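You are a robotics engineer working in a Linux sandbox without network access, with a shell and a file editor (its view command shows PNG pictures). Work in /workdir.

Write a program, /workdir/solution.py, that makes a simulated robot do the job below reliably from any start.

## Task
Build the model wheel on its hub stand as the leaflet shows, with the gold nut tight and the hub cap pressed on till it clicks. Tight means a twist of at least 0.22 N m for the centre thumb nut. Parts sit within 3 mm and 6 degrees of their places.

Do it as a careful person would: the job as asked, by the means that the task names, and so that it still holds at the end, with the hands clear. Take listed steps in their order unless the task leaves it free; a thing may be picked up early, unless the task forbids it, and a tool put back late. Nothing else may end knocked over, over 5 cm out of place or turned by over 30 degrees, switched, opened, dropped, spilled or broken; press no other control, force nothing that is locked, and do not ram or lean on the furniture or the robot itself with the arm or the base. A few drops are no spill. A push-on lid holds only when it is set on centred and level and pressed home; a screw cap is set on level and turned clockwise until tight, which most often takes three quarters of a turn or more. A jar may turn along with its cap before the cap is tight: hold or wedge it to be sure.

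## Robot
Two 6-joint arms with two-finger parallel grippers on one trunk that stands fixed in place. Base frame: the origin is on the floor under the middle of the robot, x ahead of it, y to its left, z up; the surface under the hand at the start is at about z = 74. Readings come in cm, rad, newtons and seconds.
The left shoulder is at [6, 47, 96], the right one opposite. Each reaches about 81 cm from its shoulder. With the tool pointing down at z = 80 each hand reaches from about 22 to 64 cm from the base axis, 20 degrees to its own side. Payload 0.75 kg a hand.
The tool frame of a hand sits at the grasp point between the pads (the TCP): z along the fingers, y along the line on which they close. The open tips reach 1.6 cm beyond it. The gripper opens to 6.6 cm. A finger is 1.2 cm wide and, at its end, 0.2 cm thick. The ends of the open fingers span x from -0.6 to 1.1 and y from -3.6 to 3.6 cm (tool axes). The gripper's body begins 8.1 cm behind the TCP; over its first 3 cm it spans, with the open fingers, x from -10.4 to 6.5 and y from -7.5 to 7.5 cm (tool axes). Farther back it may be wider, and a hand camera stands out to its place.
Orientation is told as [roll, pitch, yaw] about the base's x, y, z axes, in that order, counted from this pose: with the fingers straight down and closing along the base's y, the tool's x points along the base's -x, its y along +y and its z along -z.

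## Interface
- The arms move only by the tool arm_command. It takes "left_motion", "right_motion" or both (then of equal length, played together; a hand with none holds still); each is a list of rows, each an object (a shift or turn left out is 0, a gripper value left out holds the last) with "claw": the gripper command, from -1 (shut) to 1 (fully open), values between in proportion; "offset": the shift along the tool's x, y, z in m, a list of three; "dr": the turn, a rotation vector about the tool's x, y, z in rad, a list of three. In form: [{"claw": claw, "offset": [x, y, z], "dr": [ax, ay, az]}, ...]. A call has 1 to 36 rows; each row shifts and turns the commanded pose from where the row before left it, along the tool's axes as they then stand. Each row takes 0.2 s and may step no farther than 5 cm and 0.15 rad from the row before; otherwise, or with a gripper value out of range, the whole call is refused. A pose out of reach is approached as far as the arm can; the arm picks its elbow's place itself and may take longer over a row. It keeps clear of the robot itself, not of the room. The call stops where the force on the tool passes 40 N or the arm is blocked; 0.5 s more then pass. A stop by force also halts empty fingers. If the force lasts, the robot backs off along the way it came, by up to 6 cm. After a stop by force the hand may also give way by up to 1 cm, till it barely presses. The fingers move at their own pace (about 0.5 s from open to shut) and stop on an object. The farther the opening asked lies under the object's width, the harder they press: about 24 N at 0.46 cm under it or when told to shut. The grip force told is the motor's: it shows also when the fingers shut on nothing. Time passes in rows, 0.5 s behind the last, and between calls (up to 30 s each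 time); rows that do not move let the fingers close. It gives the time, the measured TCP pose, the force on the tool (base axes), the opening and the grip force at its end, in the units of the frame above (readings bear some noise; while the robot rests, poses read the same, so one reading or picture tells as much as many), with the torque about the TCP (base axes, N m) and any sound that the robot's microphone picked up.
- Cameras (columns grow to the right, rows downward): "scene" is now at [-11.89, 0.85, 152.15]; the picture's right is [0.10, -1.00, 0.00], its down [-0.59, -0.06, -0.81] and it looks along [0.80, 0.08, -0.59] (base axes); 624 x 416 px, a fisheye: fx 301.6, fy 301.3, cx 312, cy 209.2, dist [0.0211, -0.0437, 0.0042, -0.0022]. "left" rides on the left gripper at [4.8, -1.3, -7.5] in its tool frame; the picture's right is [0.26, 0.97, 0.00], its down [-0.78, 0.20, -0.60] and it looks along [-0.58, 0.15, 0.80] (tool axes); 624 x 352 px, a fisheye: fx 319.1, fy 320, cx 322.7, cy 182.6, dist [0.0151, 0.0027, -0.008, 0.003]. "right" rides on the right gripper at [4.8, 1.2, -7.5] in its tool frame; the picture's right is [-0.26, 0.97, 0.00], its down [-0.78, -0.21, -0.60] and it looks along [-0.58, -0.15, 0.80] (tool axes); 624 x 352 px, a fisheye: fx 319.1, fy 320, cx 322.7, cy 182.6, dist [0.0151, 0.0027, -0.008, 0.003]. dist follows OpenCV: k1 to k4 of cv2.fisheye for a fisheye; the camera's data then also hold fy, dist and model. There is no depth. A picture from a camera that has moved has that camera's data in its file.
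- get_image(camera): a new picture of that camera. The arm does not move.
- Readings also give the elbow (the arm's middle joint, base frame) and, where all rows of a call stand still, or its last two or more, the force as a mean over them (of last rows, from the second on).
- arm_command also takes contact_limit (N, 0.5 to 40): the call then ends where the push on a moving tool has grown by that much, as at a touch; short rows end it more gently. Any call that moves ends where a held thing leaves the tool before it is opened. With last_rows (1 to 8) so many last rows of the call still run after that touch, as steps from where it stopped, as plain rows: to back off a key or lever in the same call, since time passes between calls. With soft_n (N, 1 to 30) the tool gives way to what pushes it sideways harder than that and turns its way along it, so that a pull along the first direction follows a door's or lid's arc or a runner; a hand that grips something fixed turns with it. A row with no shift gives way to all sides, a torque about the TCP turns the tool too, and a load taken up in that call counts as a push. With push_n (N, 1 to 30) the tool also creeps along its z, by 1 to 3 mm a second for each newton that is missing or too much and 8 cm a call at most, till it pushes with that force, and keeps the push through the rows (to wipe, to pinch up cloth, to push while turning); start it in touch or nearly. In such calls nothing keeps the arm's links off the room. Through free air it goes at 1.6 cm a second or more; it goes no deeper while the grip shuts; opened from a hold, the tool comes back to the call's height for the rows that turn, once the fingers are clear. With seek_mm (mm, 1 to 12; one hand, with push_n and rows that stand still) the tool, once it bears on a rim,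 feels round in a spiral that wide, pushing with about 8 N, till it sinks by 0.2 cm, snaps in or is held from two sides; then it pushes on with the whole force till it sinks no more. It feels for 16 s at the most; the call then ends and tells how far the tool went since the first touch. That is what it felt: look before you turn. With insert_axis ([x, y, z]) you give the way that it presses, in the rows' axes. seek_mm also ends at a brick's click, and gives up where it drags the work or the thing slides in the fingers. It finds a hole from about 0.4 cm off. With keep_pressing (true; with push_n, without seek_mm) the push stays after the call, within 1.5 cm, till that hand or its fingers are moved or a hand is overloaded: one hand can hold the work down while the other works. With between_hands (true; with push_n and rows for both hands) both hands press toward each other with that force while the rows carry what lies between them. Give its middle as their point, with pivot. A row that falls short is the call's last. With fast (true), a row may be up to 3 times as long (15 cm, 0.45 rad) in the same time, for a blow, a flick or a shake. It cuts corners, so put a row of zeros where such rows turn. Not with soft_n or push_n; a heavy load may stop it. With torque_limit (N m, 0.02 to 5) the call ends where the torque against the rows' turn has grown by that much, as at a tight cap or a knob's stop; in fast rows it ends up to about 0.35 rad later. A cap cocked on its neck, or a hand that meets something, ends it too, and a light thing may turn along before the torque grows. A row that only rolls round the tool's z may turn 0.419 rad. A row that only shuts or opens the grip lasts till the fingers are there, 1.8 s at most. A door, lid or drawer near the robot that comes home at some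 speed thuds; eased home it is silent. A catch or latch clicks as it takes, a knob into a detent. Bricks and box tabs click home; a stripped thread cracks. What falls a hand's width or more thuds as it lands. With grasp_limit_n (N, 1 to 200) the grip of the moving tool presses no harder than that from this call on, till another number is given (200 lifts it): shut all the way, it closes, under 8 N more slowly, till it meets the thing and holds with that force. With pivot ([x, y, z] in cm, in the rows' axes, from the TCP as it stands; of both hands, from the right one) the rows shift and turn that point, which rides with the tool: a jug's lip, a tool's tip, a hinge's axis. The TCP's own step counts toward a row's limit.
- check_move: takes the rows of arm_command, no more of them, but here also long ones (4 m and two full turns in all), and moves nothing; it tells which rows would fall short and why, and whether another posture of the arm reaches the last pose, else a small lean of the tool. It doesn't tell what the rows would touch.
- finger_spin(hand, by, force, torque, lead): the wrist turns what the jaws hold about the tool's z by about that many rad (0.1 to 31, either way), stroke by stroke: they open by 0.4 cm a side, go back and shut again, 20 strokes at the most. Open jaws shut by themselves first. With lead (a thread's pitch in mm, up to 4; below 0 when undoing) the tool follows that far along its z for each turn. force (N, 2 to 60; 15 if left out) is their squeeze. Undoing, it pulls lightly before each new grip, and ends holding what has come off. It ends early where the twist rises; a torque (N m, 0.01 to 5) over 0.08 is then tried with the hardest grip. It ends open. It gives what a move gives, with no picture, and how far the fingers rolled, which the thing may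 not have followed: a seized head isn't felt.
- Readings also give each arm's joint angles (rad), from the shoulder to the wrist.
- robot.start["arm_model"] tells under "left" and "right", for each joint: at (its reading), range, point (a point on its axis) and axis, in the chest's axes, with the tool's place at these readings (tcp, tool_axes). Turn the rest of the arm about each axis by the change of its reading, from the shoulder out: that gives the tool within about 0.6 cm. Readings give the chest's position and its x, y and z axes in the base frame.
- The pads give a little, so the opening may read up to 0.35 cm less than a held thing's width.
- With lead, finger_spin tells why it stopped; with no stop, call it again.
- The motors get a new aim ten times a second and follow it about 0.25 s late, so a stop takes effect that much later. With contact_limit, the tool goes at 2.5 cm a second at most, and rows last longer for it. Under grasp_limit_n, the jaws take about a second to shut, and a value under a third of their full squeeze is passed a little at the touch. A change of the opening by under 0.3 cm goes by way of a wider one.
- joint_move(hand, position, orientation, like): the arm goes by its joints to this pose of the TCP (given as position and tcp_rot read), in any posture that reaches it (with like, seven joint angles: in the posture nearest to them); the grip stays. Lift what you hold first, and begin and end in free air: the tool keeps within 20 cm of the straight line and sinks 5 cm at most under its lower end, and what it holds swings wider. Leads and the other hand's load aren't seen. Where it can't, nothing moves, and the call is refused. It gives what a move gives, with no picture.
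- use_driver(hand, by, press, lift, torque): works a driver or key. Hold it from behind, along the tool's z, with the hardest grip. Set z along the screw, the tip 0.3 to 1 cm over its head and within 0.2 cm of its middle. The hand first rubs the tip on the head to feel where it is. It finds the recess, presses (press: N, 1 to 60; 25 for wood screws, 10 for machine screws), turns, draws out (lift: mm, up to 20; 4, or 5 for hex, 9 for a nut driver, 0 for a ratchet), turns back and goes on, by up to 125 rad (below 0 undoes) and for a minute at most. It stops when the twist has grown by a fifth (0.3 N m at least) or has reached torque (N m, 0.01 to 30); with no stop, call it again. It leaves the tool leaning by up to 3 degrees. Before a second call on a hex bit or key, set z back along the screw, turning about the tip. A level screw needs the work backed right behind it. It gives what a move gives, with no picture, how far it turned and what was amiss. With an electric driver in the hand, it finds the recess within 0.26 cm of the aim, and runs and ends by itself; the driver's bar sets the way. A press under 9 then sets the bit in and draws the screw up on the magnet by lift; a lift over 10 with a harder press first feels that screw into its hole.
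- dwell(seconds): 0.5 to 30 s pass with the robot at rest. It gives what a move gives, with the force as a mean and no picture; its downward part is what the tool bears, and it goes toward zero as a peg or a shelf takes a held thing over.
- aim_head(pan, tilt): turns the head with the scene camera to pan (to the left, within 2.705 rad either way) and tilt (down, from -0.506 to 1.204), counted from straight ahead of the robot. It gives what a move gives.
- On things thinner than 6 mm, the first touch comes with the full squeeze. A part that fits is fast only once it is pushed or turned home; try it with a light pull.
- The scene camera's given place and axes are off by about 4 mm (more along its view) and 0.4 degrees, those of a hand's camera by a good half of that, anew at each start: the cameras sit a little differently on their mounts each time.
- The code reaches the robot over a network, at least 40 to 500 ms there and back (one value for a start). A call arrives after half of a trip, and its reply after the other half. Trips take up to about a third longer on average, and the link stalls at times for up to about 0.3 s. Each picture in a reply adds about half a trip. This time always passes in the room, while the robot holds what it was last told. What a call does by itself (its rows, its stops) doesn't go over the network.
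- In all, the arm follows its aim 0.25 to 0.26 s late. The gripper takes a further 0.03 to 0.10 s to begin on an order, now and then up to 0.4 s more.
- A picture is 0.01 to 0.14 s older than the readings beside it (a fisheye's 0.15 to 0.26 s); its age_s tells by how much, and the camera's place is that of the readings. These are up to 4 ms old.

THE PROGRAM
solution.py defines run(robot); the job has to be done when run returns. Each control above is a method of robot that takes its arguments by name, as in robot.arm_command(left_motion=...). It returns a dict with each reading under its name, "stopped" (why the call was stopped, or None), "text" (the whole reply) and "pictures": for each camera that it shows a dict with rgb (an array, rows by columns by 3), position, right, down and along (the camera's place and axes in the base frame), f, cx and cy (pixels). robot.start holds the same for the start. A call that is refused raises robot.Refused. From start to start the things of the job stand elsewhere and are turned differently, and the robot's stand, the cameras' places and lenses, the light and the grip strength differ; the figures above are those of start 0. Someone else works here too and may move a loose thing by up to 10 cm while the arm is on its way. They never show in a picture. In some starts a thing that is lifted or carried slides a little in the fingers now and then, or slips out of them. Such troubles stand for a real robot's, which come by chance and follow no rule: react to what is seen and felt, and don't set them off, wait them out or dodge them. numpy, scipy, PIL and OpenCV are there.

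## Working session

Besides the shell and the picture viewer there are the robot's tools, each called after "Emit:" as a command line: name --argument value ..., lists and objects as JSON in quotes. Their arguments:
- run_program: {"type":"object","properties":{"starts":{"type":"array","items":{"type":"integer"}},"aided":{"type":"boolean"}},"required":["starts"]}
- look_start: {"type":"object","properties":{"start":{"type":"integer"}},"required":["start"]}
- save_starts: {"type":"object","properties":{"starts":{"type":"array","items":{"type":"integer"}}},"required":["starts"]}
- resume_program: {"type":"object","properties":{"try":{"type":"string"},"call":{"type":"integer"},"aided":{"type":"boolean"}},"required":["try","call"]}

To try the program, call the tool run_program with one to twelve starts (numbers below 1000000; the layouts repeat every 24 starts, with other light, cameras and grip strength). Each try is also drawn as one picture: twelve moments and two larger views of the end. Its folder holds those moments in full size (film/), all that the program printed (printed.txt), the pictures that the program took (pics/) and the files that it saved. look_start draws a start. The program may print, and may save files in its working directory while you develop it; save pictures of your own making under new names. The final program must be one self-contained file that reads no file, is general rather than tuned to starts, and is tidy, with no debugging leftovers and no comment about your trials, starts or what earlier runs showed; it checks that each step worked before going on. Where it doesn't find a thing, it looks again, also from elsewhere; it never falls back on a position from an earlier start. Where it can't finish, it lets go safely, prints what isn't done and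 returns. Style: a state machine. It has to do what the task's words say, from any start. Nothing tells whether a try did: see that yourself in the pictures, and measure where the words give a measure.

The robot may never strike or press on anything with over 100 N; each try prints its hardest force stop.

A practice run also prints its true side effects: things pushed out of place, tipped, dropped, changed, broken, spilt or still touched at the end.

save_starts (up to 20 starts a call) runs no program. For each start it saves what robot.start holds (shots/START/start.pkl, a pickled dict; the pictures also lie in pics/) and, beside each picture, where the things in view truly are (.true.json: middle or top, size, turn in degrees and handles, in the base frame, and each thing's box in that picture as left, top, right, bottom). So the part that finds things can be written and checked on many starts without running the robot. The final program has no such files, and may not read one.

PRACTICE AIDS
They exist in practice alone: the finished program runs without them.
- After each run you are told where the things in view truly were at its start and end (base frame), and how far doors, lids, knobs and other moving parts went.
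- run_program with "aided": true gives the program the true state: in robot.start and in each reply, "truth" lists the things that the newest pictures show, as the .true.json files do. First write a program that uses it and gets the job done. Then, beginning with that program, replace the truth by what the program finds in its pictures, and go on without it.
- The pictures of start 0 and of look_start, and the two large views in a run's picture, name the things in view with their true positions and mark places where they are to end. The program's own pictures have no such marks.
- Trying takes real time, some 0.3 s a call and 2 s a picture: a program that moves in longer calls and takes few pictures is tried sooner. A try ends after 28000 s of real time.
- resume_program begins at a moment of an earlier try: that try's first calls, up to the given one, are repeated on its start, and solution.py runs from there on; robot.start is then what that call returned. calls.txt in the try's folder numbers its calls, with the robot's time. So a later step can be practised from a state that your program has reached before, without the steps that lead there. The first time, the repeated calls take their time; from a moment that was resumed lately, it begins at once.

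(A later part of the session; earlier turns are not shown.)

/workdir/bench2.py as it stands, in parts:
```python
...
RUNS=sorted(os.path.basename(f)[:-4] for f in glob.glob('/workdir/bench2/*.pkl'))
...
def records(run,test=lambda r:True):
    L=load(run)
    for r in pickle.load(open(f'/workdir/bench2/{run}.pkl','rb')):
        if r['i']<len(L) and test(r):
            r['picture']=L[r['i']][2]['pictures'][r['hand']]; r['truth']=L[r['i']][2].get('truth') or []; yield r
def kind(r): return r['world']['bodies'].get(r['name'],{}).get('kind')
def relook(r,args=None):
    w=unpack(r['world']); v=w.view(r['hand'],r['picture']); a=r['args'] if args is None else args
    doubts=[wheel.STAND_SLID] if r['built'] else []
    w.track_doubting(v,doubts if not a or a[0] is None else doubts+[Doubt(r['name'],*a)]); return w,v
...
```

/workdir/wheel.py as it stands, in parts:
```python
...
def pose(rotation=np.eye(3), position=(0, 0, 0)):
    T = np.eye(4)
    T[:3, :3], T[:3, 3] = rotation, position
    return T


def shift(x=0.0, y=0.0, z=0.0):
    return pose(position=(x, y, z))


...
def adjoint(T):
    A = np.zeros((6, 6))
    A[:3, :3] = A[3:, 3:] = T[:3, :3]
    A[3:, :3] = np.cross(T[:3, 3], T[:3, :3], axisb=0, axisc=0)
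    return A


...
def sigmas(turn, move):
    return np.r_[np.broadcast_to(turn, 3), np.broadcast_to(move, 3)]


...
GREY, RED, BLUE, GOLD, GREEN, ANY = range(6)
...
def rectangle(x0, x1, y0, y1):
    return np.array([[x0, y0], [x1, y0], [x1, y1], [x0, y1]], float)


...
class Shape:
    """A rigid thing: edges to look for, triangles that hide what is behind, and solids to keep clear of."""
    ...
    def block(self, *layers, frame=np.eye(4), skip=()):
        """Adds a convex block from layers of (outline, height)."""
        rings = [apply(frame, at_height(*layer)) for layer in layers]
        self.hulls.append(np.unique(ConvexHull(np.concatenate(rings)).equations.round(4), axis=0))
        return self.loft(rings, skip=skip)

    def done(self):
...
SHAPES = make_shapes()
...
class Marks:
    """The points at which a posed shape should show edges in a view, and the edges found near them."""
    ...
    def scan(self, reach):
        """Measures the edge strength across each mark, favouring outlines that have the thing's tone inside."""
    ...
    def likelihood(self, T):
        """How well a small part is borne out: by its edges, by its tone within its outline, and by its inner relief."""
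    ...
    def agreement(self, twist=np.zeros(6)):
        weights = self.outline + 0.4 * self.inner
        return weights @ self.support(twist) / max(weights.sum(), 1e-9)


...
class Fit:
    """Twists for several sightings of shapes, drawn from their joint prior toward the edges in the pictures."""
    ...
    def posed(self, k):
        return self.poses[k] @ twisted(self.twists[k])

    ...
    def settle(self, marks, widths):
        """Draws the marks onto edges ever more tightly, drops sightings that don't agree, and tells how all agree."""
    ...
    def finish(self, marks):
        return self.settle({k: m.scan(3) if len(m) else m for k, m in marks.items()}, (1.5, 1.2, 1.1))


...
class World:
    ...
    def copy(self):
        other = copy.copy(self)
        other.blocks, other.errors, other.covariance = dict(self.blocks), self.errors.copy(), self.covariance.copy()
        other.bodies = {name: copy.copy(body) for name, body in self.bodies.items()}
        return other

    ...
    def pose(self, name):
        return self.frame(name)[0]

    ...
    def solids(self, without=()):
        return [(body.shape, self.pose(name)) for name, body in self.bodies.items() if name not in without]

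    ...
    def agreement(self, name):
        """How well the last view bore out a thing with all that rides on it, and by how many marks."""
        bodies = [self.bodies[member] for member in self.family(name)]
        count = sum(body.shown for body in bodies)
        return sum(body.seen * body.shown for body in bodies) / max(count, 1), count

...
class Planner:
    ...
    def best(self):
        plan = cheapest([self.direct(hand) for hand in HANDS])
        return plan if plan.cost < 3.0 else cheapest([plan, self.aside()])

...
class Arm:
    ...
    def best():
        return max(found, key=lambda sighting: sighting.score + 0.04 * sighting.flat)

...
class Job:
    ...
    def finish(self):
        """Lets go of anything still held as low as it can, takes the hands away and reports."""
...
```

View /workdir/v/a.png

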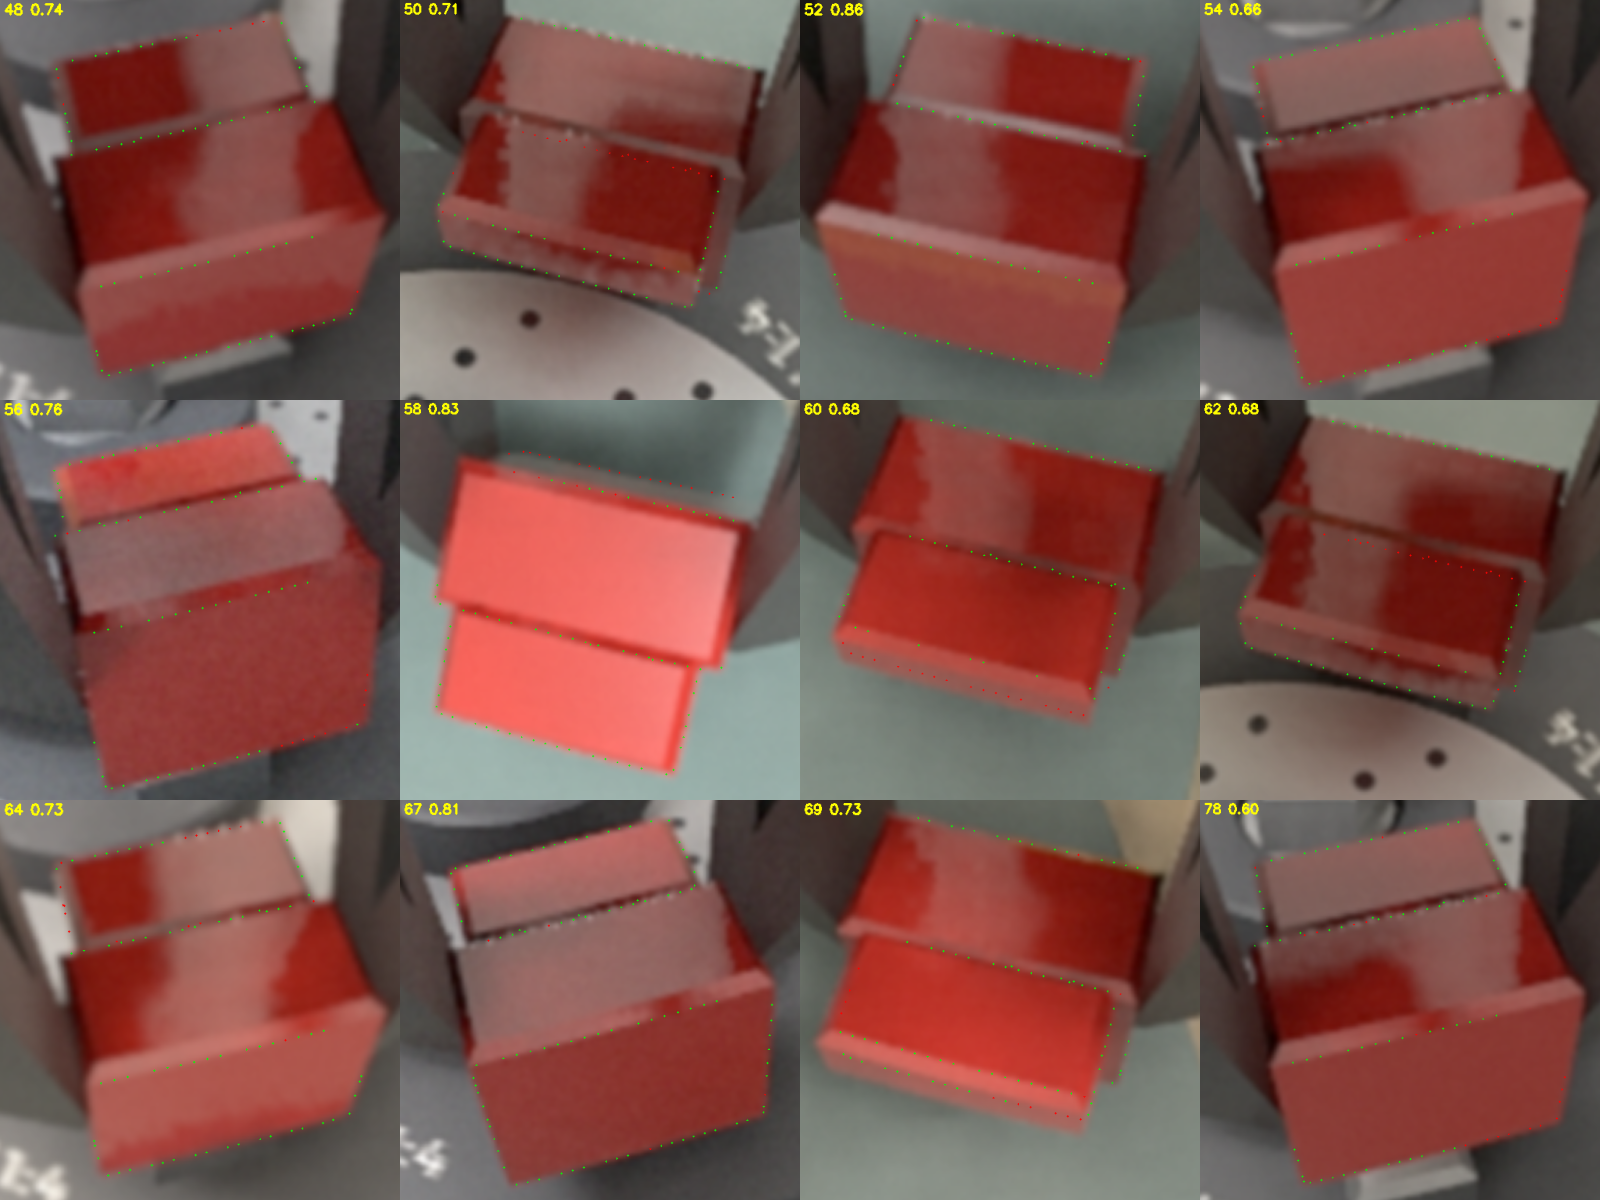

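```bash
cd /workdir; cat > s8.py <<'E'
from bench2 import *
from scipy.optimize import least_squares
def build(p):
    x0,x1,hy,top,ci,ch,j0,jy,jb,jt=p; s=Shape(RED,0.12)
    for (a,b,h,z,t) in ((x0,x1,hy,0,top),(j0,x0+0.12,jy,jb,jt)):
        s.block((rectangle(a,b,-h,h),z),(rectangle(a,b,-h,h),t-ch),(rectangle(a+ci,b-ci,ci-h,h-ci),t))
    return s.done()
D=[]
for run in RUNS:
    got=set()
    for r in records(run,lambda r:kind(r)=='caliper' and r['state'] in('carry','pick','verify')):
        if r['state'] in got: continue
        got.add(r['state']); w,v=relook(r,r['args'][:2]); n=r['name']
        if w.bodies[n].seen>0.45: D.append((r['state'],v,w.pose(n),w.solids([n,'mat'])))
print(len(D))
def score(s):
    out={}
    for st,v,T,oth in D:
        sg=adjoint(shift(*s.middle))*sigmas(0.03,0.12); f=Fit([T],sg@sg.T)
        f.settle({0:Marks(v,s,T,oth).scan(6)},(3.5,2.5,2.0,1.5,1.4)); f.finish({0:Marks(v,s,f.posed(0),oth)})
        m=Marks(v,s,f.posed(0),oth).scan(3); out.setdefault(st,[]).append((m.agreement()+m.likelihood(f.posed(0)))/2)
    return np.array([np.mean(x) for x in out.values()])
print('old',score(SHAPES['caliper'])*100)
p=np.array([-0.15,1.25,1.39,2.38,0.13,0.12,-1.22,1.18,1.67,2.38]); best=score(build(p)); print(best*100)
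for step in (0.04,0.02):
  for i in range(len(p)):
    for d in (step,-step):
        moved=False
        while True:
            q=p.copy(); q[i]+=d
            if min(q[4:6])<0.03: break
            s=score(build(q))
            if s.mean()>best.mean()+0.001: p,best,moved=q,s,True
            else: break
        if moved: break
  print(p,best*100,flush=True)
E
time python s8.py
```

```text
71
old [91.74 83.72 87.09]
[91.8  87.51 86.54]
[-0.15  1.25  1.39  2.38  0.13  0.12 -1.22  1.18  1.67  2.38] [91.8  87.51 86.54]
[-0.15  1.25  1.41  2.4   0.13  0.12 -1.24  1.2   1.65  2.38] [93.54 90.42 90.69]
real	0m41.999s
user	0m40.735s
sys	0m1.056s
```

```bash
cd /workdir; ls; cat build.sh; wc -l src/*.py wheel.py; cat src/a_base.py
```

```text
__pycache__
b1.py
b2.py
b3.py
b4.py
b4.sh
b4_010_start6.pkl
b4_010_start8.pkl
b5.py
bench
bench.py
bench2
bench2.py
build.sh
d1.py
dev.py
devlog.py
dry.py
dry.txt
dv.py
e1.py
e2.py
e3.py
e4.py
ed.py
fingercam.pkl
fit1.pkl
fit2.pkl
fits.pkl
fr.pkl
geo.py
lg.sh
lib.py
mask.pkl
mont.py
o1.txt
o2.txt
pics
probe.pkl
q1.py
q2.py
q3.py
q4.py
q5.py
q6.py
q7.py
q8.py
q9.py
r1.py
r2.py
r3.py
r4.py
r5.py
replay.py
replay2.py
replay2.txt
runs
s1.py
s2.py
s3.pkl
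s3.py
s4.py
s5.pkl
s5.py
s6.py
s7.py
s8.py
shots
solution.py
src
src_010b
src_012
src_014
src_015
st.py
start0
t1.py
t10.py
t11.py
t12.py
t13.py
t2.py
t3.py
t4.py
t5.py
t6.py
t7.py
t8.py
t9.py
u1.py
u10.py
u11.py
u2.py
u3.py
u4.py
u5.py
u6.py
u7.py
u8.py
u9.py
v
vis.py
w1.py
w10.py
w11.py
w2.py
w3.py
w4.py
w5.pkl
w5.py
w6.py
w7.py
w8.py
w9.py
wheel.py
wheel010.py
wheel012.py
wheel014.py
wheel015.py
wheel_fallback.py
wheel_new.py
x1.py
x2.py
x3.py
y1.py
y2.py
y3.py
y4.py
z1.py
z2.py
z3.py
z4.py
z5.py
z6.py
z7.py
z8.py
z8.sh
z9.py
#!/bin/bash
# joins src/*.py into wheel.py (dev) ; "build.sh final" also makes it solution.py
cd /workdir; first=1; for f in src/[a-z]_*.py; do [ $first = 1 ] || printf '\n\n'; first=0; cat $f; done > wheel.py
if [ "$1" = final ]; then cp wheel.py solution.py; fi
   358 src/a_base.py
   244 src/b_vision.py
   279 src/c_world.py
   291 src/d_plan.py
   167 src/e_arm.py
   287 src/f_find.py
   645 src/g_job.py
  2283 wheel.py
  4554 total
"""Build the model wheel on its hub stand.

The program keeps a model of the table (parts, arms and cameras, with their uncertainty), corrects it by
matching the parts' edges in every picture, and works through the leaflet as a state machine.
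Lengths are in cm, angles in rad, poses are 4 x 4 matrices and twists are (turn, shift).
"""
import copy
from collections import Counter, namedtuple
from contextlib import suppress

import cv2
import numpy as np
from scipy.ndimage import gaussian_filter1d, maximum_filter, maximum_filter1d
from scipy.spatial import ConvexHull
from scipy.spatial.transform import Rotation

PI = np.pi
UP = np.array([0.0, 0.0, 1.0])
HANDS = ("left", "right")
TABLE_Z, MAT_Z = 74.0, 75.2
MAT_HALF = np.array([15.5, 41.0])
WALL_Y = -64.0  # the wall along the table's right edge, in the mat's frame
DECK_X, DECK_Z = 16.0, 83.0  # the front and the top of the robot's own body


# ---------------------------------------------------------------------------------------------- poses

def norm(v):
    return np.linalg.norm(v, axis=-1)


def unit(v):
    return v / np.maximum(norm(v), 1e-12)[..., None]


def wrap(angle, period=2 * PI):
    return (angle + period / 2) % period - period / 2


def pose(rotation=np.eye(3), position=(0, 0, 0)):
    T = np.eye(4)
    T[:3, :3], T[:3, 3] = rotation, position
    return T


def shift(x=0.0, y=0.0, z=0.0):
    return pose(position=(x, y, z))


def spin(axis, angle):
    """Turns about one of the coordinate axes; the angle may be an array."""
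    T = np.zeros(np.shape(angle) + (4, 4)) + np.eye(4)
    i, j = (axis + 1) % 3, (axis + 2) % 3
    T[..., i, i] = T[..., j, j] = np.cos(angle)
    T[..., j, i], T[..., i, j] = np.sin(angle), -np.sin(angle)
    return T


def rx(angle):
    return spin(0, angle)


def ry(angle):
    return spin(1, angle)


def rz(angle):
    return spin(2, angle)


def inverse(T):
    return np.linalg.inv(T)


def apply(T, points):
    return np.asarray(points) @ np.swapaxes(T[..., :3, :3], -1, -2) + (T[:3, 3] if T.ndim == 2 else T[:, None, :3, 3])


def twisted(twist):
    return pose(cv2.Rodrigues(np.array(twist[:3], float))[0], twist[3:])


def twist_of(T):
    return np.r_[Rotation.from_matrix(T[:3, :3]).as_rotvec(), T[:3, 3]]


def blend(A, B, share):
    return A @ twisted(share * twist_of(inverse(A) @ B))


def adjoint(T):
    A = np.zeros((6, 6))
    A[:3, :3] = A[3:, 3:] = T[:3, :3]
    A[3:, :3] = np.cross(T[:3, 3], T[:3, :3], axisb=0, axisc=0)
    return A


def aligning(a, b):
    """The smallest turn that takes direction a to direction b."""
    axis = np.cross(a, b)
    return twisted(np.r_[unit(axis) * np.arctan2(norm(axis), np.dot(a, b)), 0, 0, 0])


def turned_about(point, turn, T):
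    return shift(*point) @ turn @ shift(*-np.asarray(point)) @ T


def angle_between(a, b):
    return np.arccos(np.clip(np.sum(unit(a) * unit(b), -1), -1, 1))


def sigmas(turn, move):
    return np.r_[np.broadcast_to(turn, 3), np.broadcast_to(move, 3)]


# ----------------------------------------------------------------------------------------- kinematics

UPPER_ARM, FOREARM, HAND_LENGTH, KINK = 30.59, 30.0, 19.97, 0.1962
SHOULDER = {"left": np.array([6.0, 47.0, 96.0]), "right": np.array([6.0, -47.0, 96.0])}
FINGERS_DOWN = ry(PI)


def chain(hand, q):
    """The frames of the six joints and, last, of the tool."""
    frames = [shift(*SHOULDER[hand]) @ rz(q[..., 0])]
    for step in (ry(q[..., 1]), shift(z=UPPER_ARM) @ ry(q[..., 2]), shift(z=FOREARM) @ rz(q[..., 3]),
                 ry(q[..., 4]), rz(q[..., 5]), shift(z=HAND_LENGTH)):
        frames.append(frames[-1] @ step)
    return frames


def forward(hand, q):
    return chain(hand, q)[-1]


def joints_for(hand, T):
    """Joint angles for tool poses; the elbow's bend is 0 where a pose is out of reach."""
    wrist = T[..., :3, 3] - HAND_LENGTH * T[..., :3, 2] - SHOULDER[hand]
    waist = np.arctan2(wrist[..., 1], wrist[..., 0])
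    bend = np.arccos(np.clip((norm(wrist) ** 2 - UPPER_ARM ** 2 - FOREARM ** 2) / (2 * UPPER_ARM * FOREARM), -1, 1))
    lift = (np.arctan2(norm(wrist[..., :2]), wrist[..., 2])
            - np.arctan2(FOREARM * np.sin(bend), UPPER_ARM + FOREARM * np.cos(bend)))
    M = ry(-lift - bend) @ rz(-waist) @ T
    return np.stack([waist, lift, bend, np.arctan2(M[..., 1, 2], M[..., 0, 2]),
                     np.arccos(np.clip(M[..., 2, 2], -1, 1)), np.arctan2(M[..., 2, 1], -M[..., 2, 0])], -1)


def strain(q):
    """How awkward postures are; infinite near the joints' ends and near singular postures."""
    room = np.stack([q[..., 2] - 0.36, 2.6 - q[..., 2], q[..., 4] - 0.3, 2.1 - q[..., 4], 4 * (1.4 - q[..., 1]),
                     2.85 - abs(q[..., 5]), 1.7 - abs(q[..., 3]), 1.5 - abs(q[..., 0])], -1)
    cost = (np.maximum(0.3 - room, 0) ** 2).sum(-1) * 12 + 0.03 * q[..., 5] ** 2 + 0.1 * q[..., 3] ** 2
    return np.where(room.min(-1) < 0, np.inf, cost)


# --------------------------------------------------------------------------------------------- shapes

GREY, RED, BLUE, GOLD, GREEN, ANY = range(6)


def polygon(radius, corners, start=0.0):
    angles = start + np.arange(corners) * 2 * PI / corners
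    return radius * np.c_[np.cos(angles), np.sin(angles)]


def rectangle(x0, x1, y0, y1):
    return np.array([[x0, y0], [x1, y0], [x1, y1], [x0, y1]], float)


def at_height(outline, z):
    return np.c_[outline, np.full(len(outline), z)]


class Shape:
    """A rigid thing: edges to look for, triangles that hide what is behind, and solids to keep clear of."""

    def __init__(self, tone, step, period=2 * PI):
        self.tone, self.step = tone, step
        self.period = period  # the turn about z after which it looks the same; 0 if it is round
        self.triangles, self.edges, self.rings, self.hulls, self.lumps = [], [], [], [], []

    def loft(self, rings, closed=False, skip=()):
        """Adds a skin over rings that run anticlockwise and go up the outside; skip lists rings with no edge."""
        V = np.array(rings, float)
        A, B = (V, np.roll(V, -1, 0)) if closed else (V[:-1], V[1:])
        A1, B1 = np.roll(A, -1, 1), np.roll(B, -1, 1)
        N = unit(np.cross(B1 - A, B - A1))
        self.lumps.append(V.reshape(-1, 3))
        self.triangles += [np.stack(corners, 2).reshape(-1, 3, 3) for corners in ((A, A1, B1), (A, B1, B))]
        below, above = np.roll(N, 1, 0), N
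        if not closed:
            ends = []
            for ring in (V[0, ::-1], V[-1]):
                middle, following = ring.mean(0), np.roll(ring, -1, 0)
                self.triangles.append(np.stack([ring, following, np.broadcast_to(middle, ring.shape)], 1))
                ends.append(np.broadcast_to(unit(np.cross(ring - middle, following - middle).sum(0)), V[:1].shape))
            below, above = np.concatenate([ends[0], N]), np.concatenate([N, ends[1]])
        keep = [i for i in range(len(V)) if i not in skip]
        self.add_edges(V[keep], np.roll(V, -1, 1)[keep], below[keep], above[keep])
        self.add_edges(A, B, np.roll(N, 1, 1), N)
        return self

    def add_edges(self, *columns):
        start, end, side_a, side_b = [np.reshape(c, (-1, 3)) for c in columns]
        counts = np.maximum(1, np.round(norm(end - start) / self.step)).astype(int)
        i = np.repeat(np.arange(len(counts)), counts)
        share = (np.arange(len(i)) - (np.cumsum(counts) - counts)[i] + 0.5) / counts[i]
        self.edges.append(np.stack([start[i] + (end - start)[i] * share[:, None], unit(end - start)[i],
                                    side_a[i], side_b[i]], 1))

    def lathe(self, profile, corners, closed=False, skip=(), solids=None):
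        radii, heights = np.array(profile, float).T
        self.rings += solids or [(radii.min() if closed else -radii.max(), radii.max(), heights.min(), heights.max())]
        circle = polygon(np.cos(PI / corners) ** -0.5, corners)
        return self.loft([at_height(circle * r, z) for r, z in profile], closed, skip)

    def block(self, *layers, frame=np.eye(4), skip=()):
        """Adds a convex block from layers of (outline, height)."""
        rings = [apply(frame, at_height(*layer)) for layer in layers]
        self.hulls.append(np.unique(ConvexHull(np.concatenate(rings)).equations.round(4), axis=0))
        return self.loft(rings, skip=skip)

    def done(self):
        self.triangles = np.concatenate(self.triangles)
        self.points, self.along, self.side_a, self.side_b = np.concatenate(self.edges).transpose(1, 0, 2)
        self.crease = np.sum(self.side_a * self.side_b, 1) < 0.7
        corners = np.unique(self.triangles.reshape(-1, 3).round(3), axis=0)
        self.corners = corners[ConvexHull(corners).vertices]
        self.middle = (corners.min(0) + corners.max(0)) / 2
        self.radius = norm(corners - self.middle).max()
        self.probes = self.points[np.unique(np.round(self.points / max(0.5, self.radius / 7)), axis=0, return_index=True)[1]]
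        return self

    def hides(self, eye, points):
        """Which of the points this shape hides from the eye (all in its own frame)."""
        distance = norm(points - eye)
        rays = (points - eye) / distance[:, None]
        hidden = np.zeros(len(points), bool)
        near = np.nonzero(norm(np.cross(rays, self.middle - eye)) < self.radius)[0]
        if len(near):
            a, b, c = (self.triangles - eye).transpose(1, 0, 2)
            normal = np.cross(b - a, c - a)
            front = np.sum(normal * a, 1) < 0
            a, b, c, normal, rays = [v.astype(np.float32) for v in (a[front], b[front], c[front], normal[front], rays[near])]
            hit = (rays @ np.cross(a, b).T < 0) & (rays @ np.cross(b, c).T < 0) & (rays @ np.cross(c, a).T < 0)
            ray, face = np.nonzero(hit)
            depth = np.sum(normal[face] * a[face], 1) / np.minimum(np.sum(normal[face] * rays[ray], 1), -1e-9)
            hidden[near[ray[depth < distance[near[ray]] - 0.15]]] = True
        return hidden

    def distance(self, points):
        """About how far points in its own frame lie outside this shape."""
        gaps = [(points @ hull[:, :3].T + hull[:, 3]).max(-1) for hull in self.hulls]
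        r, z = norm(points[..., :2]), points[..., 2]
        for r0, r1, z0, z1 in self.rings:
            across, height = np.maximum(r0 - r, r - r1), np.maximum(z0 - z, z - z1)
            gaps.append(np.hypot(np.maximum(across, 0), np.maximum(height, 0)) + np.minimum(np.maximum(across, height), 0))
        return np.min(gaps, 0)


FIFTH = 2 * PI / 5
TAB_ANGLE, TAB_RADIUS = -0.3 * PI, 5.5
AXLE_TOP = 8.4


def make_shapes():
    mat = Shape(GREEN, 0.8)
    outline = rectangle(-MAT_HALF[0], MAT_HALF[0], -MAT_HALF[1], MAT_HALF[1])
    mat.block((outline, 0), (outline, MAT_Z - TABLE_Z), skip=[0])
    mat.hulls = [planes[planes[:, 2] > -0.5] for planes in mat.hulls]

    stand = Shape(GREY, 0.2)
    stand.lathe([(7.5, 0), (7.5, 1.12)], 56).lathe([(2.23, 1.12), (2.23, 2.13)], 28, skip=[0])
    stand.lathe([(1.22, 2.13), (1.22, 3.6)], 20, skip=[1]).lathe([(0.55, 5.05), (0.55, AXLE_TOP - 0.03)], 16, skip=[0])
    stand.block(*[(polygon(r, 5, PI), z) for r, z in ((1.2, 3.6), (1.2, 4.78), (1.0, 5.05))], skip=[0])
    tab = rectangle(TAB_RADIUS - 0.25, TAB_RADIUS + 0.25, -0.78, 0.78)
    stand.block((tab, 1.12), (tab, 2.17), frame=rz(TAB_ANGLE))

    disc = Shape(GREY, 0.25, 0)
    disc.lathe([(1.28, 0), (4.6, 0), (4.6, 0.54), (2.38, 0.54), (2.38, 1.57), (1.28, 1.57)], 40, closed=True,
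               solids=[(1.28, 4.6, 0, 0.6), (1.28, 2.4, 0, 1.6)])

    caliper = Shape(RED, 0.12)
    body, jaw = rectangle(-0.15, 1.25, -1.39, 1.39), rectangle(-1.22, -0.15, -1.18, 1.18)
    caliper.block((body, 0), (body, 2.25)).block((jaw, 1.67), (jaw, 2.29))

    rim = Shape(GREY, 0.25, FIFTH)
    rim.lathe([(6.65, 0), (7.6, 0), (7.6, 0.33), (6.94, 0.33), (6.94, 3.6), (6.65, 3.6)], 56, closed=True,
              solids=[(6.65, 7.6, 0, 0.35), (6.65, 6.95, 0, 3.6)])
    rim.lathe([(2.22, 2.1), (2.22, 3.43)], 28, skip=[0], solids=[(1.0, 2.22, 2.1, 3.45)])
    spoke = rectangle(2.15, 6.65, -0.48, 0.48)
    for k in range(5):
        rim.block((spoke, 2.3), (spoke, 3.27), frame=rz(k * FIFTH), skip=[0])
    keyhole = at_height(polygon(1.22, 5, PI), 3.44)
    rim.add_edges(keyhole, np.roll(keyhole, 1, 0), [UP] * 5, [unit(UP * 0.6 - unit(p - 3.44 * UP)) for p in keyhole])

    tyre = Shape(GREY, 0.3, 0)
    tyre.lathe([(7.15, 0), (8.7, 0), (9.2, 0.55), (9.2, 2.85), (8.7, 3.4), (7.15, 3.4)], 56, closed=True)

    spacer = Shape(GREY, 0.12, 0)
    spacer.lathe([(0.69, 0), (1.82, 0), (1.82, 0.86), (0.69, 0.86)], 24, closed=True)

    nut = Shape(GOLD, 0.12, PI / 6)
    nut.lathe([(0.59, 0), (1.73, 0), (1.73, 1.27), (0.59, 1.27)], 12, closed=True)

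    insert = Shape(BLUE, 0.15)
    arc = np.linspace(-0.56, 0.56, 9)
    plate = np.r_[np.c_[6.46 * np.cos(arc) - 5.06, 6.46 * np.sin(arc)], [[-1.45, 2.09], [-1.45, -2.09]]]
    insert.block((plate, 0), (plate, 0.82))
    insert.block((rectangle(-1.11, 1.11, -0.3, 0.3), 0.82), (rectangle(-0.56, 0.97, -0.3, 0.3), 2.02))

    cap = Shape(BLUE, 0.12, 0)
    cap.lathe([(0.02, 1.1), (0.6, 1.1), (0.6, 0), (1.25, 0), (1.25, 1.18), (0.75, 1.48), (0.02, 1.57)], 24, closed=True,
              solids=[(0.6, 1.25, 0, 1.3), (-1, 1, 1.1, 1.6)])

    shapes = dict(mat=mat, stand=stand, disc=disc, caliper=caliper, rim=rim, tyre=tyre, spacer=spacer, nut=nut,
                  insert=insert, cap=cap)
    return {kind: shape.done() for kind, shape in shapes.items()}


SHAPES = make_shapes()
LEAFLET = Shape(ANY, 5.0).block((rectangle(0, 15, -24, 24), 0), (rectangle(4, 15, -24, 24), 27)).done()

# Cuts through the finger on the +y side, from its root to its tip; y counts from the gripping face.
FINGER = np.array([at_height(np.array(outline), z) for outline, z in (
    ([(-3.3, 0.9), (1.8, 0.9), (1.8, 3.1), (-3.3, 3.1)], -8.1),
    ([(-2.7, 0.6), (2.8, 0.6), (2.8, 2.75), (-2.7, 2.75)], -6.1),
    ([(-2.4, 0.55), (3.05, 0.55), (3.05, 2.65), (-2.4, 2.65)], -5.0),
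    ([(-2.0, 0.52), (1.95, 0.5), (2.03, 2.53), (-2.0, 2.53)], -4.0),
    ([(-0.07, 0.0), (0.9, 0.0), (0.9, 0.24), (-0.07, 0.24)], 1.5))])
FINGERTIP = np.array([0.42, 0.0, 1.5])
PALM = (((-2.8, 2.8), (-7.5, 7.5), (-11.5, -8.1)), ((-10.4, -5.0), (-2.3, 2.3), (-13.5, -8.1)),
        ((4.0, 5.6), (-2.4, 2.4), (-9.0, -6.9)), ((5.6, 6.6), (-2.4, 2.4), (-9.5, -8.0)),
        ((-3.0, 3.0), (-3.0, 3.0), (-23.0, -11.5)))


def finger_cuts(opening, cuts=FINGER):
    """Both fingers' cuts at this opening, each running anticlockwise."""
    near = cuts + [0, opening / 2, 0]
    return near, (near * [1, -1, 1])[:, ::-1]


def finger_ends(opening):
    """The fingers' free ends, whose outlines tell how the camera sits on the hand."""
    shape = Shape(ANY, 0.15)
    for cuts in finger_cuts(opening, np.array([0.72 * FINGER[3] + 0.28 * FINGER[4], FINGER[4]])):
        shape.loft(cuts, skip=[0])
    shape.done().crease[:] = False
    return shape


def hand_points(opening):
    """Points on the skin of the hand, closest together at the fingertips."""
    shares = np.array([0, 0.06, 0.13, 0.22, 0.32, 0.43, 0.55, 0.7, 0.85])[:, None, None]
    cuts = np.concatenate([FINGER[:4], FINGER[4] + shares * (FINGER[3] - FINGER[4])])
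    cuts = np.concatenate([cuts, (cuts + np.roll(cuts, 1, 1))[:, 1::2] / 2], 1)
    boxes = [np.stack(np.meshgrid(*[np.linspace(a, b, int((b - a) / 3) + 2) for a, b in box]), -1) for box in PALM]
    return np.concatenate([p.reshape(-1, 3) for p in (*finger_cuts(opening, cuts), *boxes)])
```

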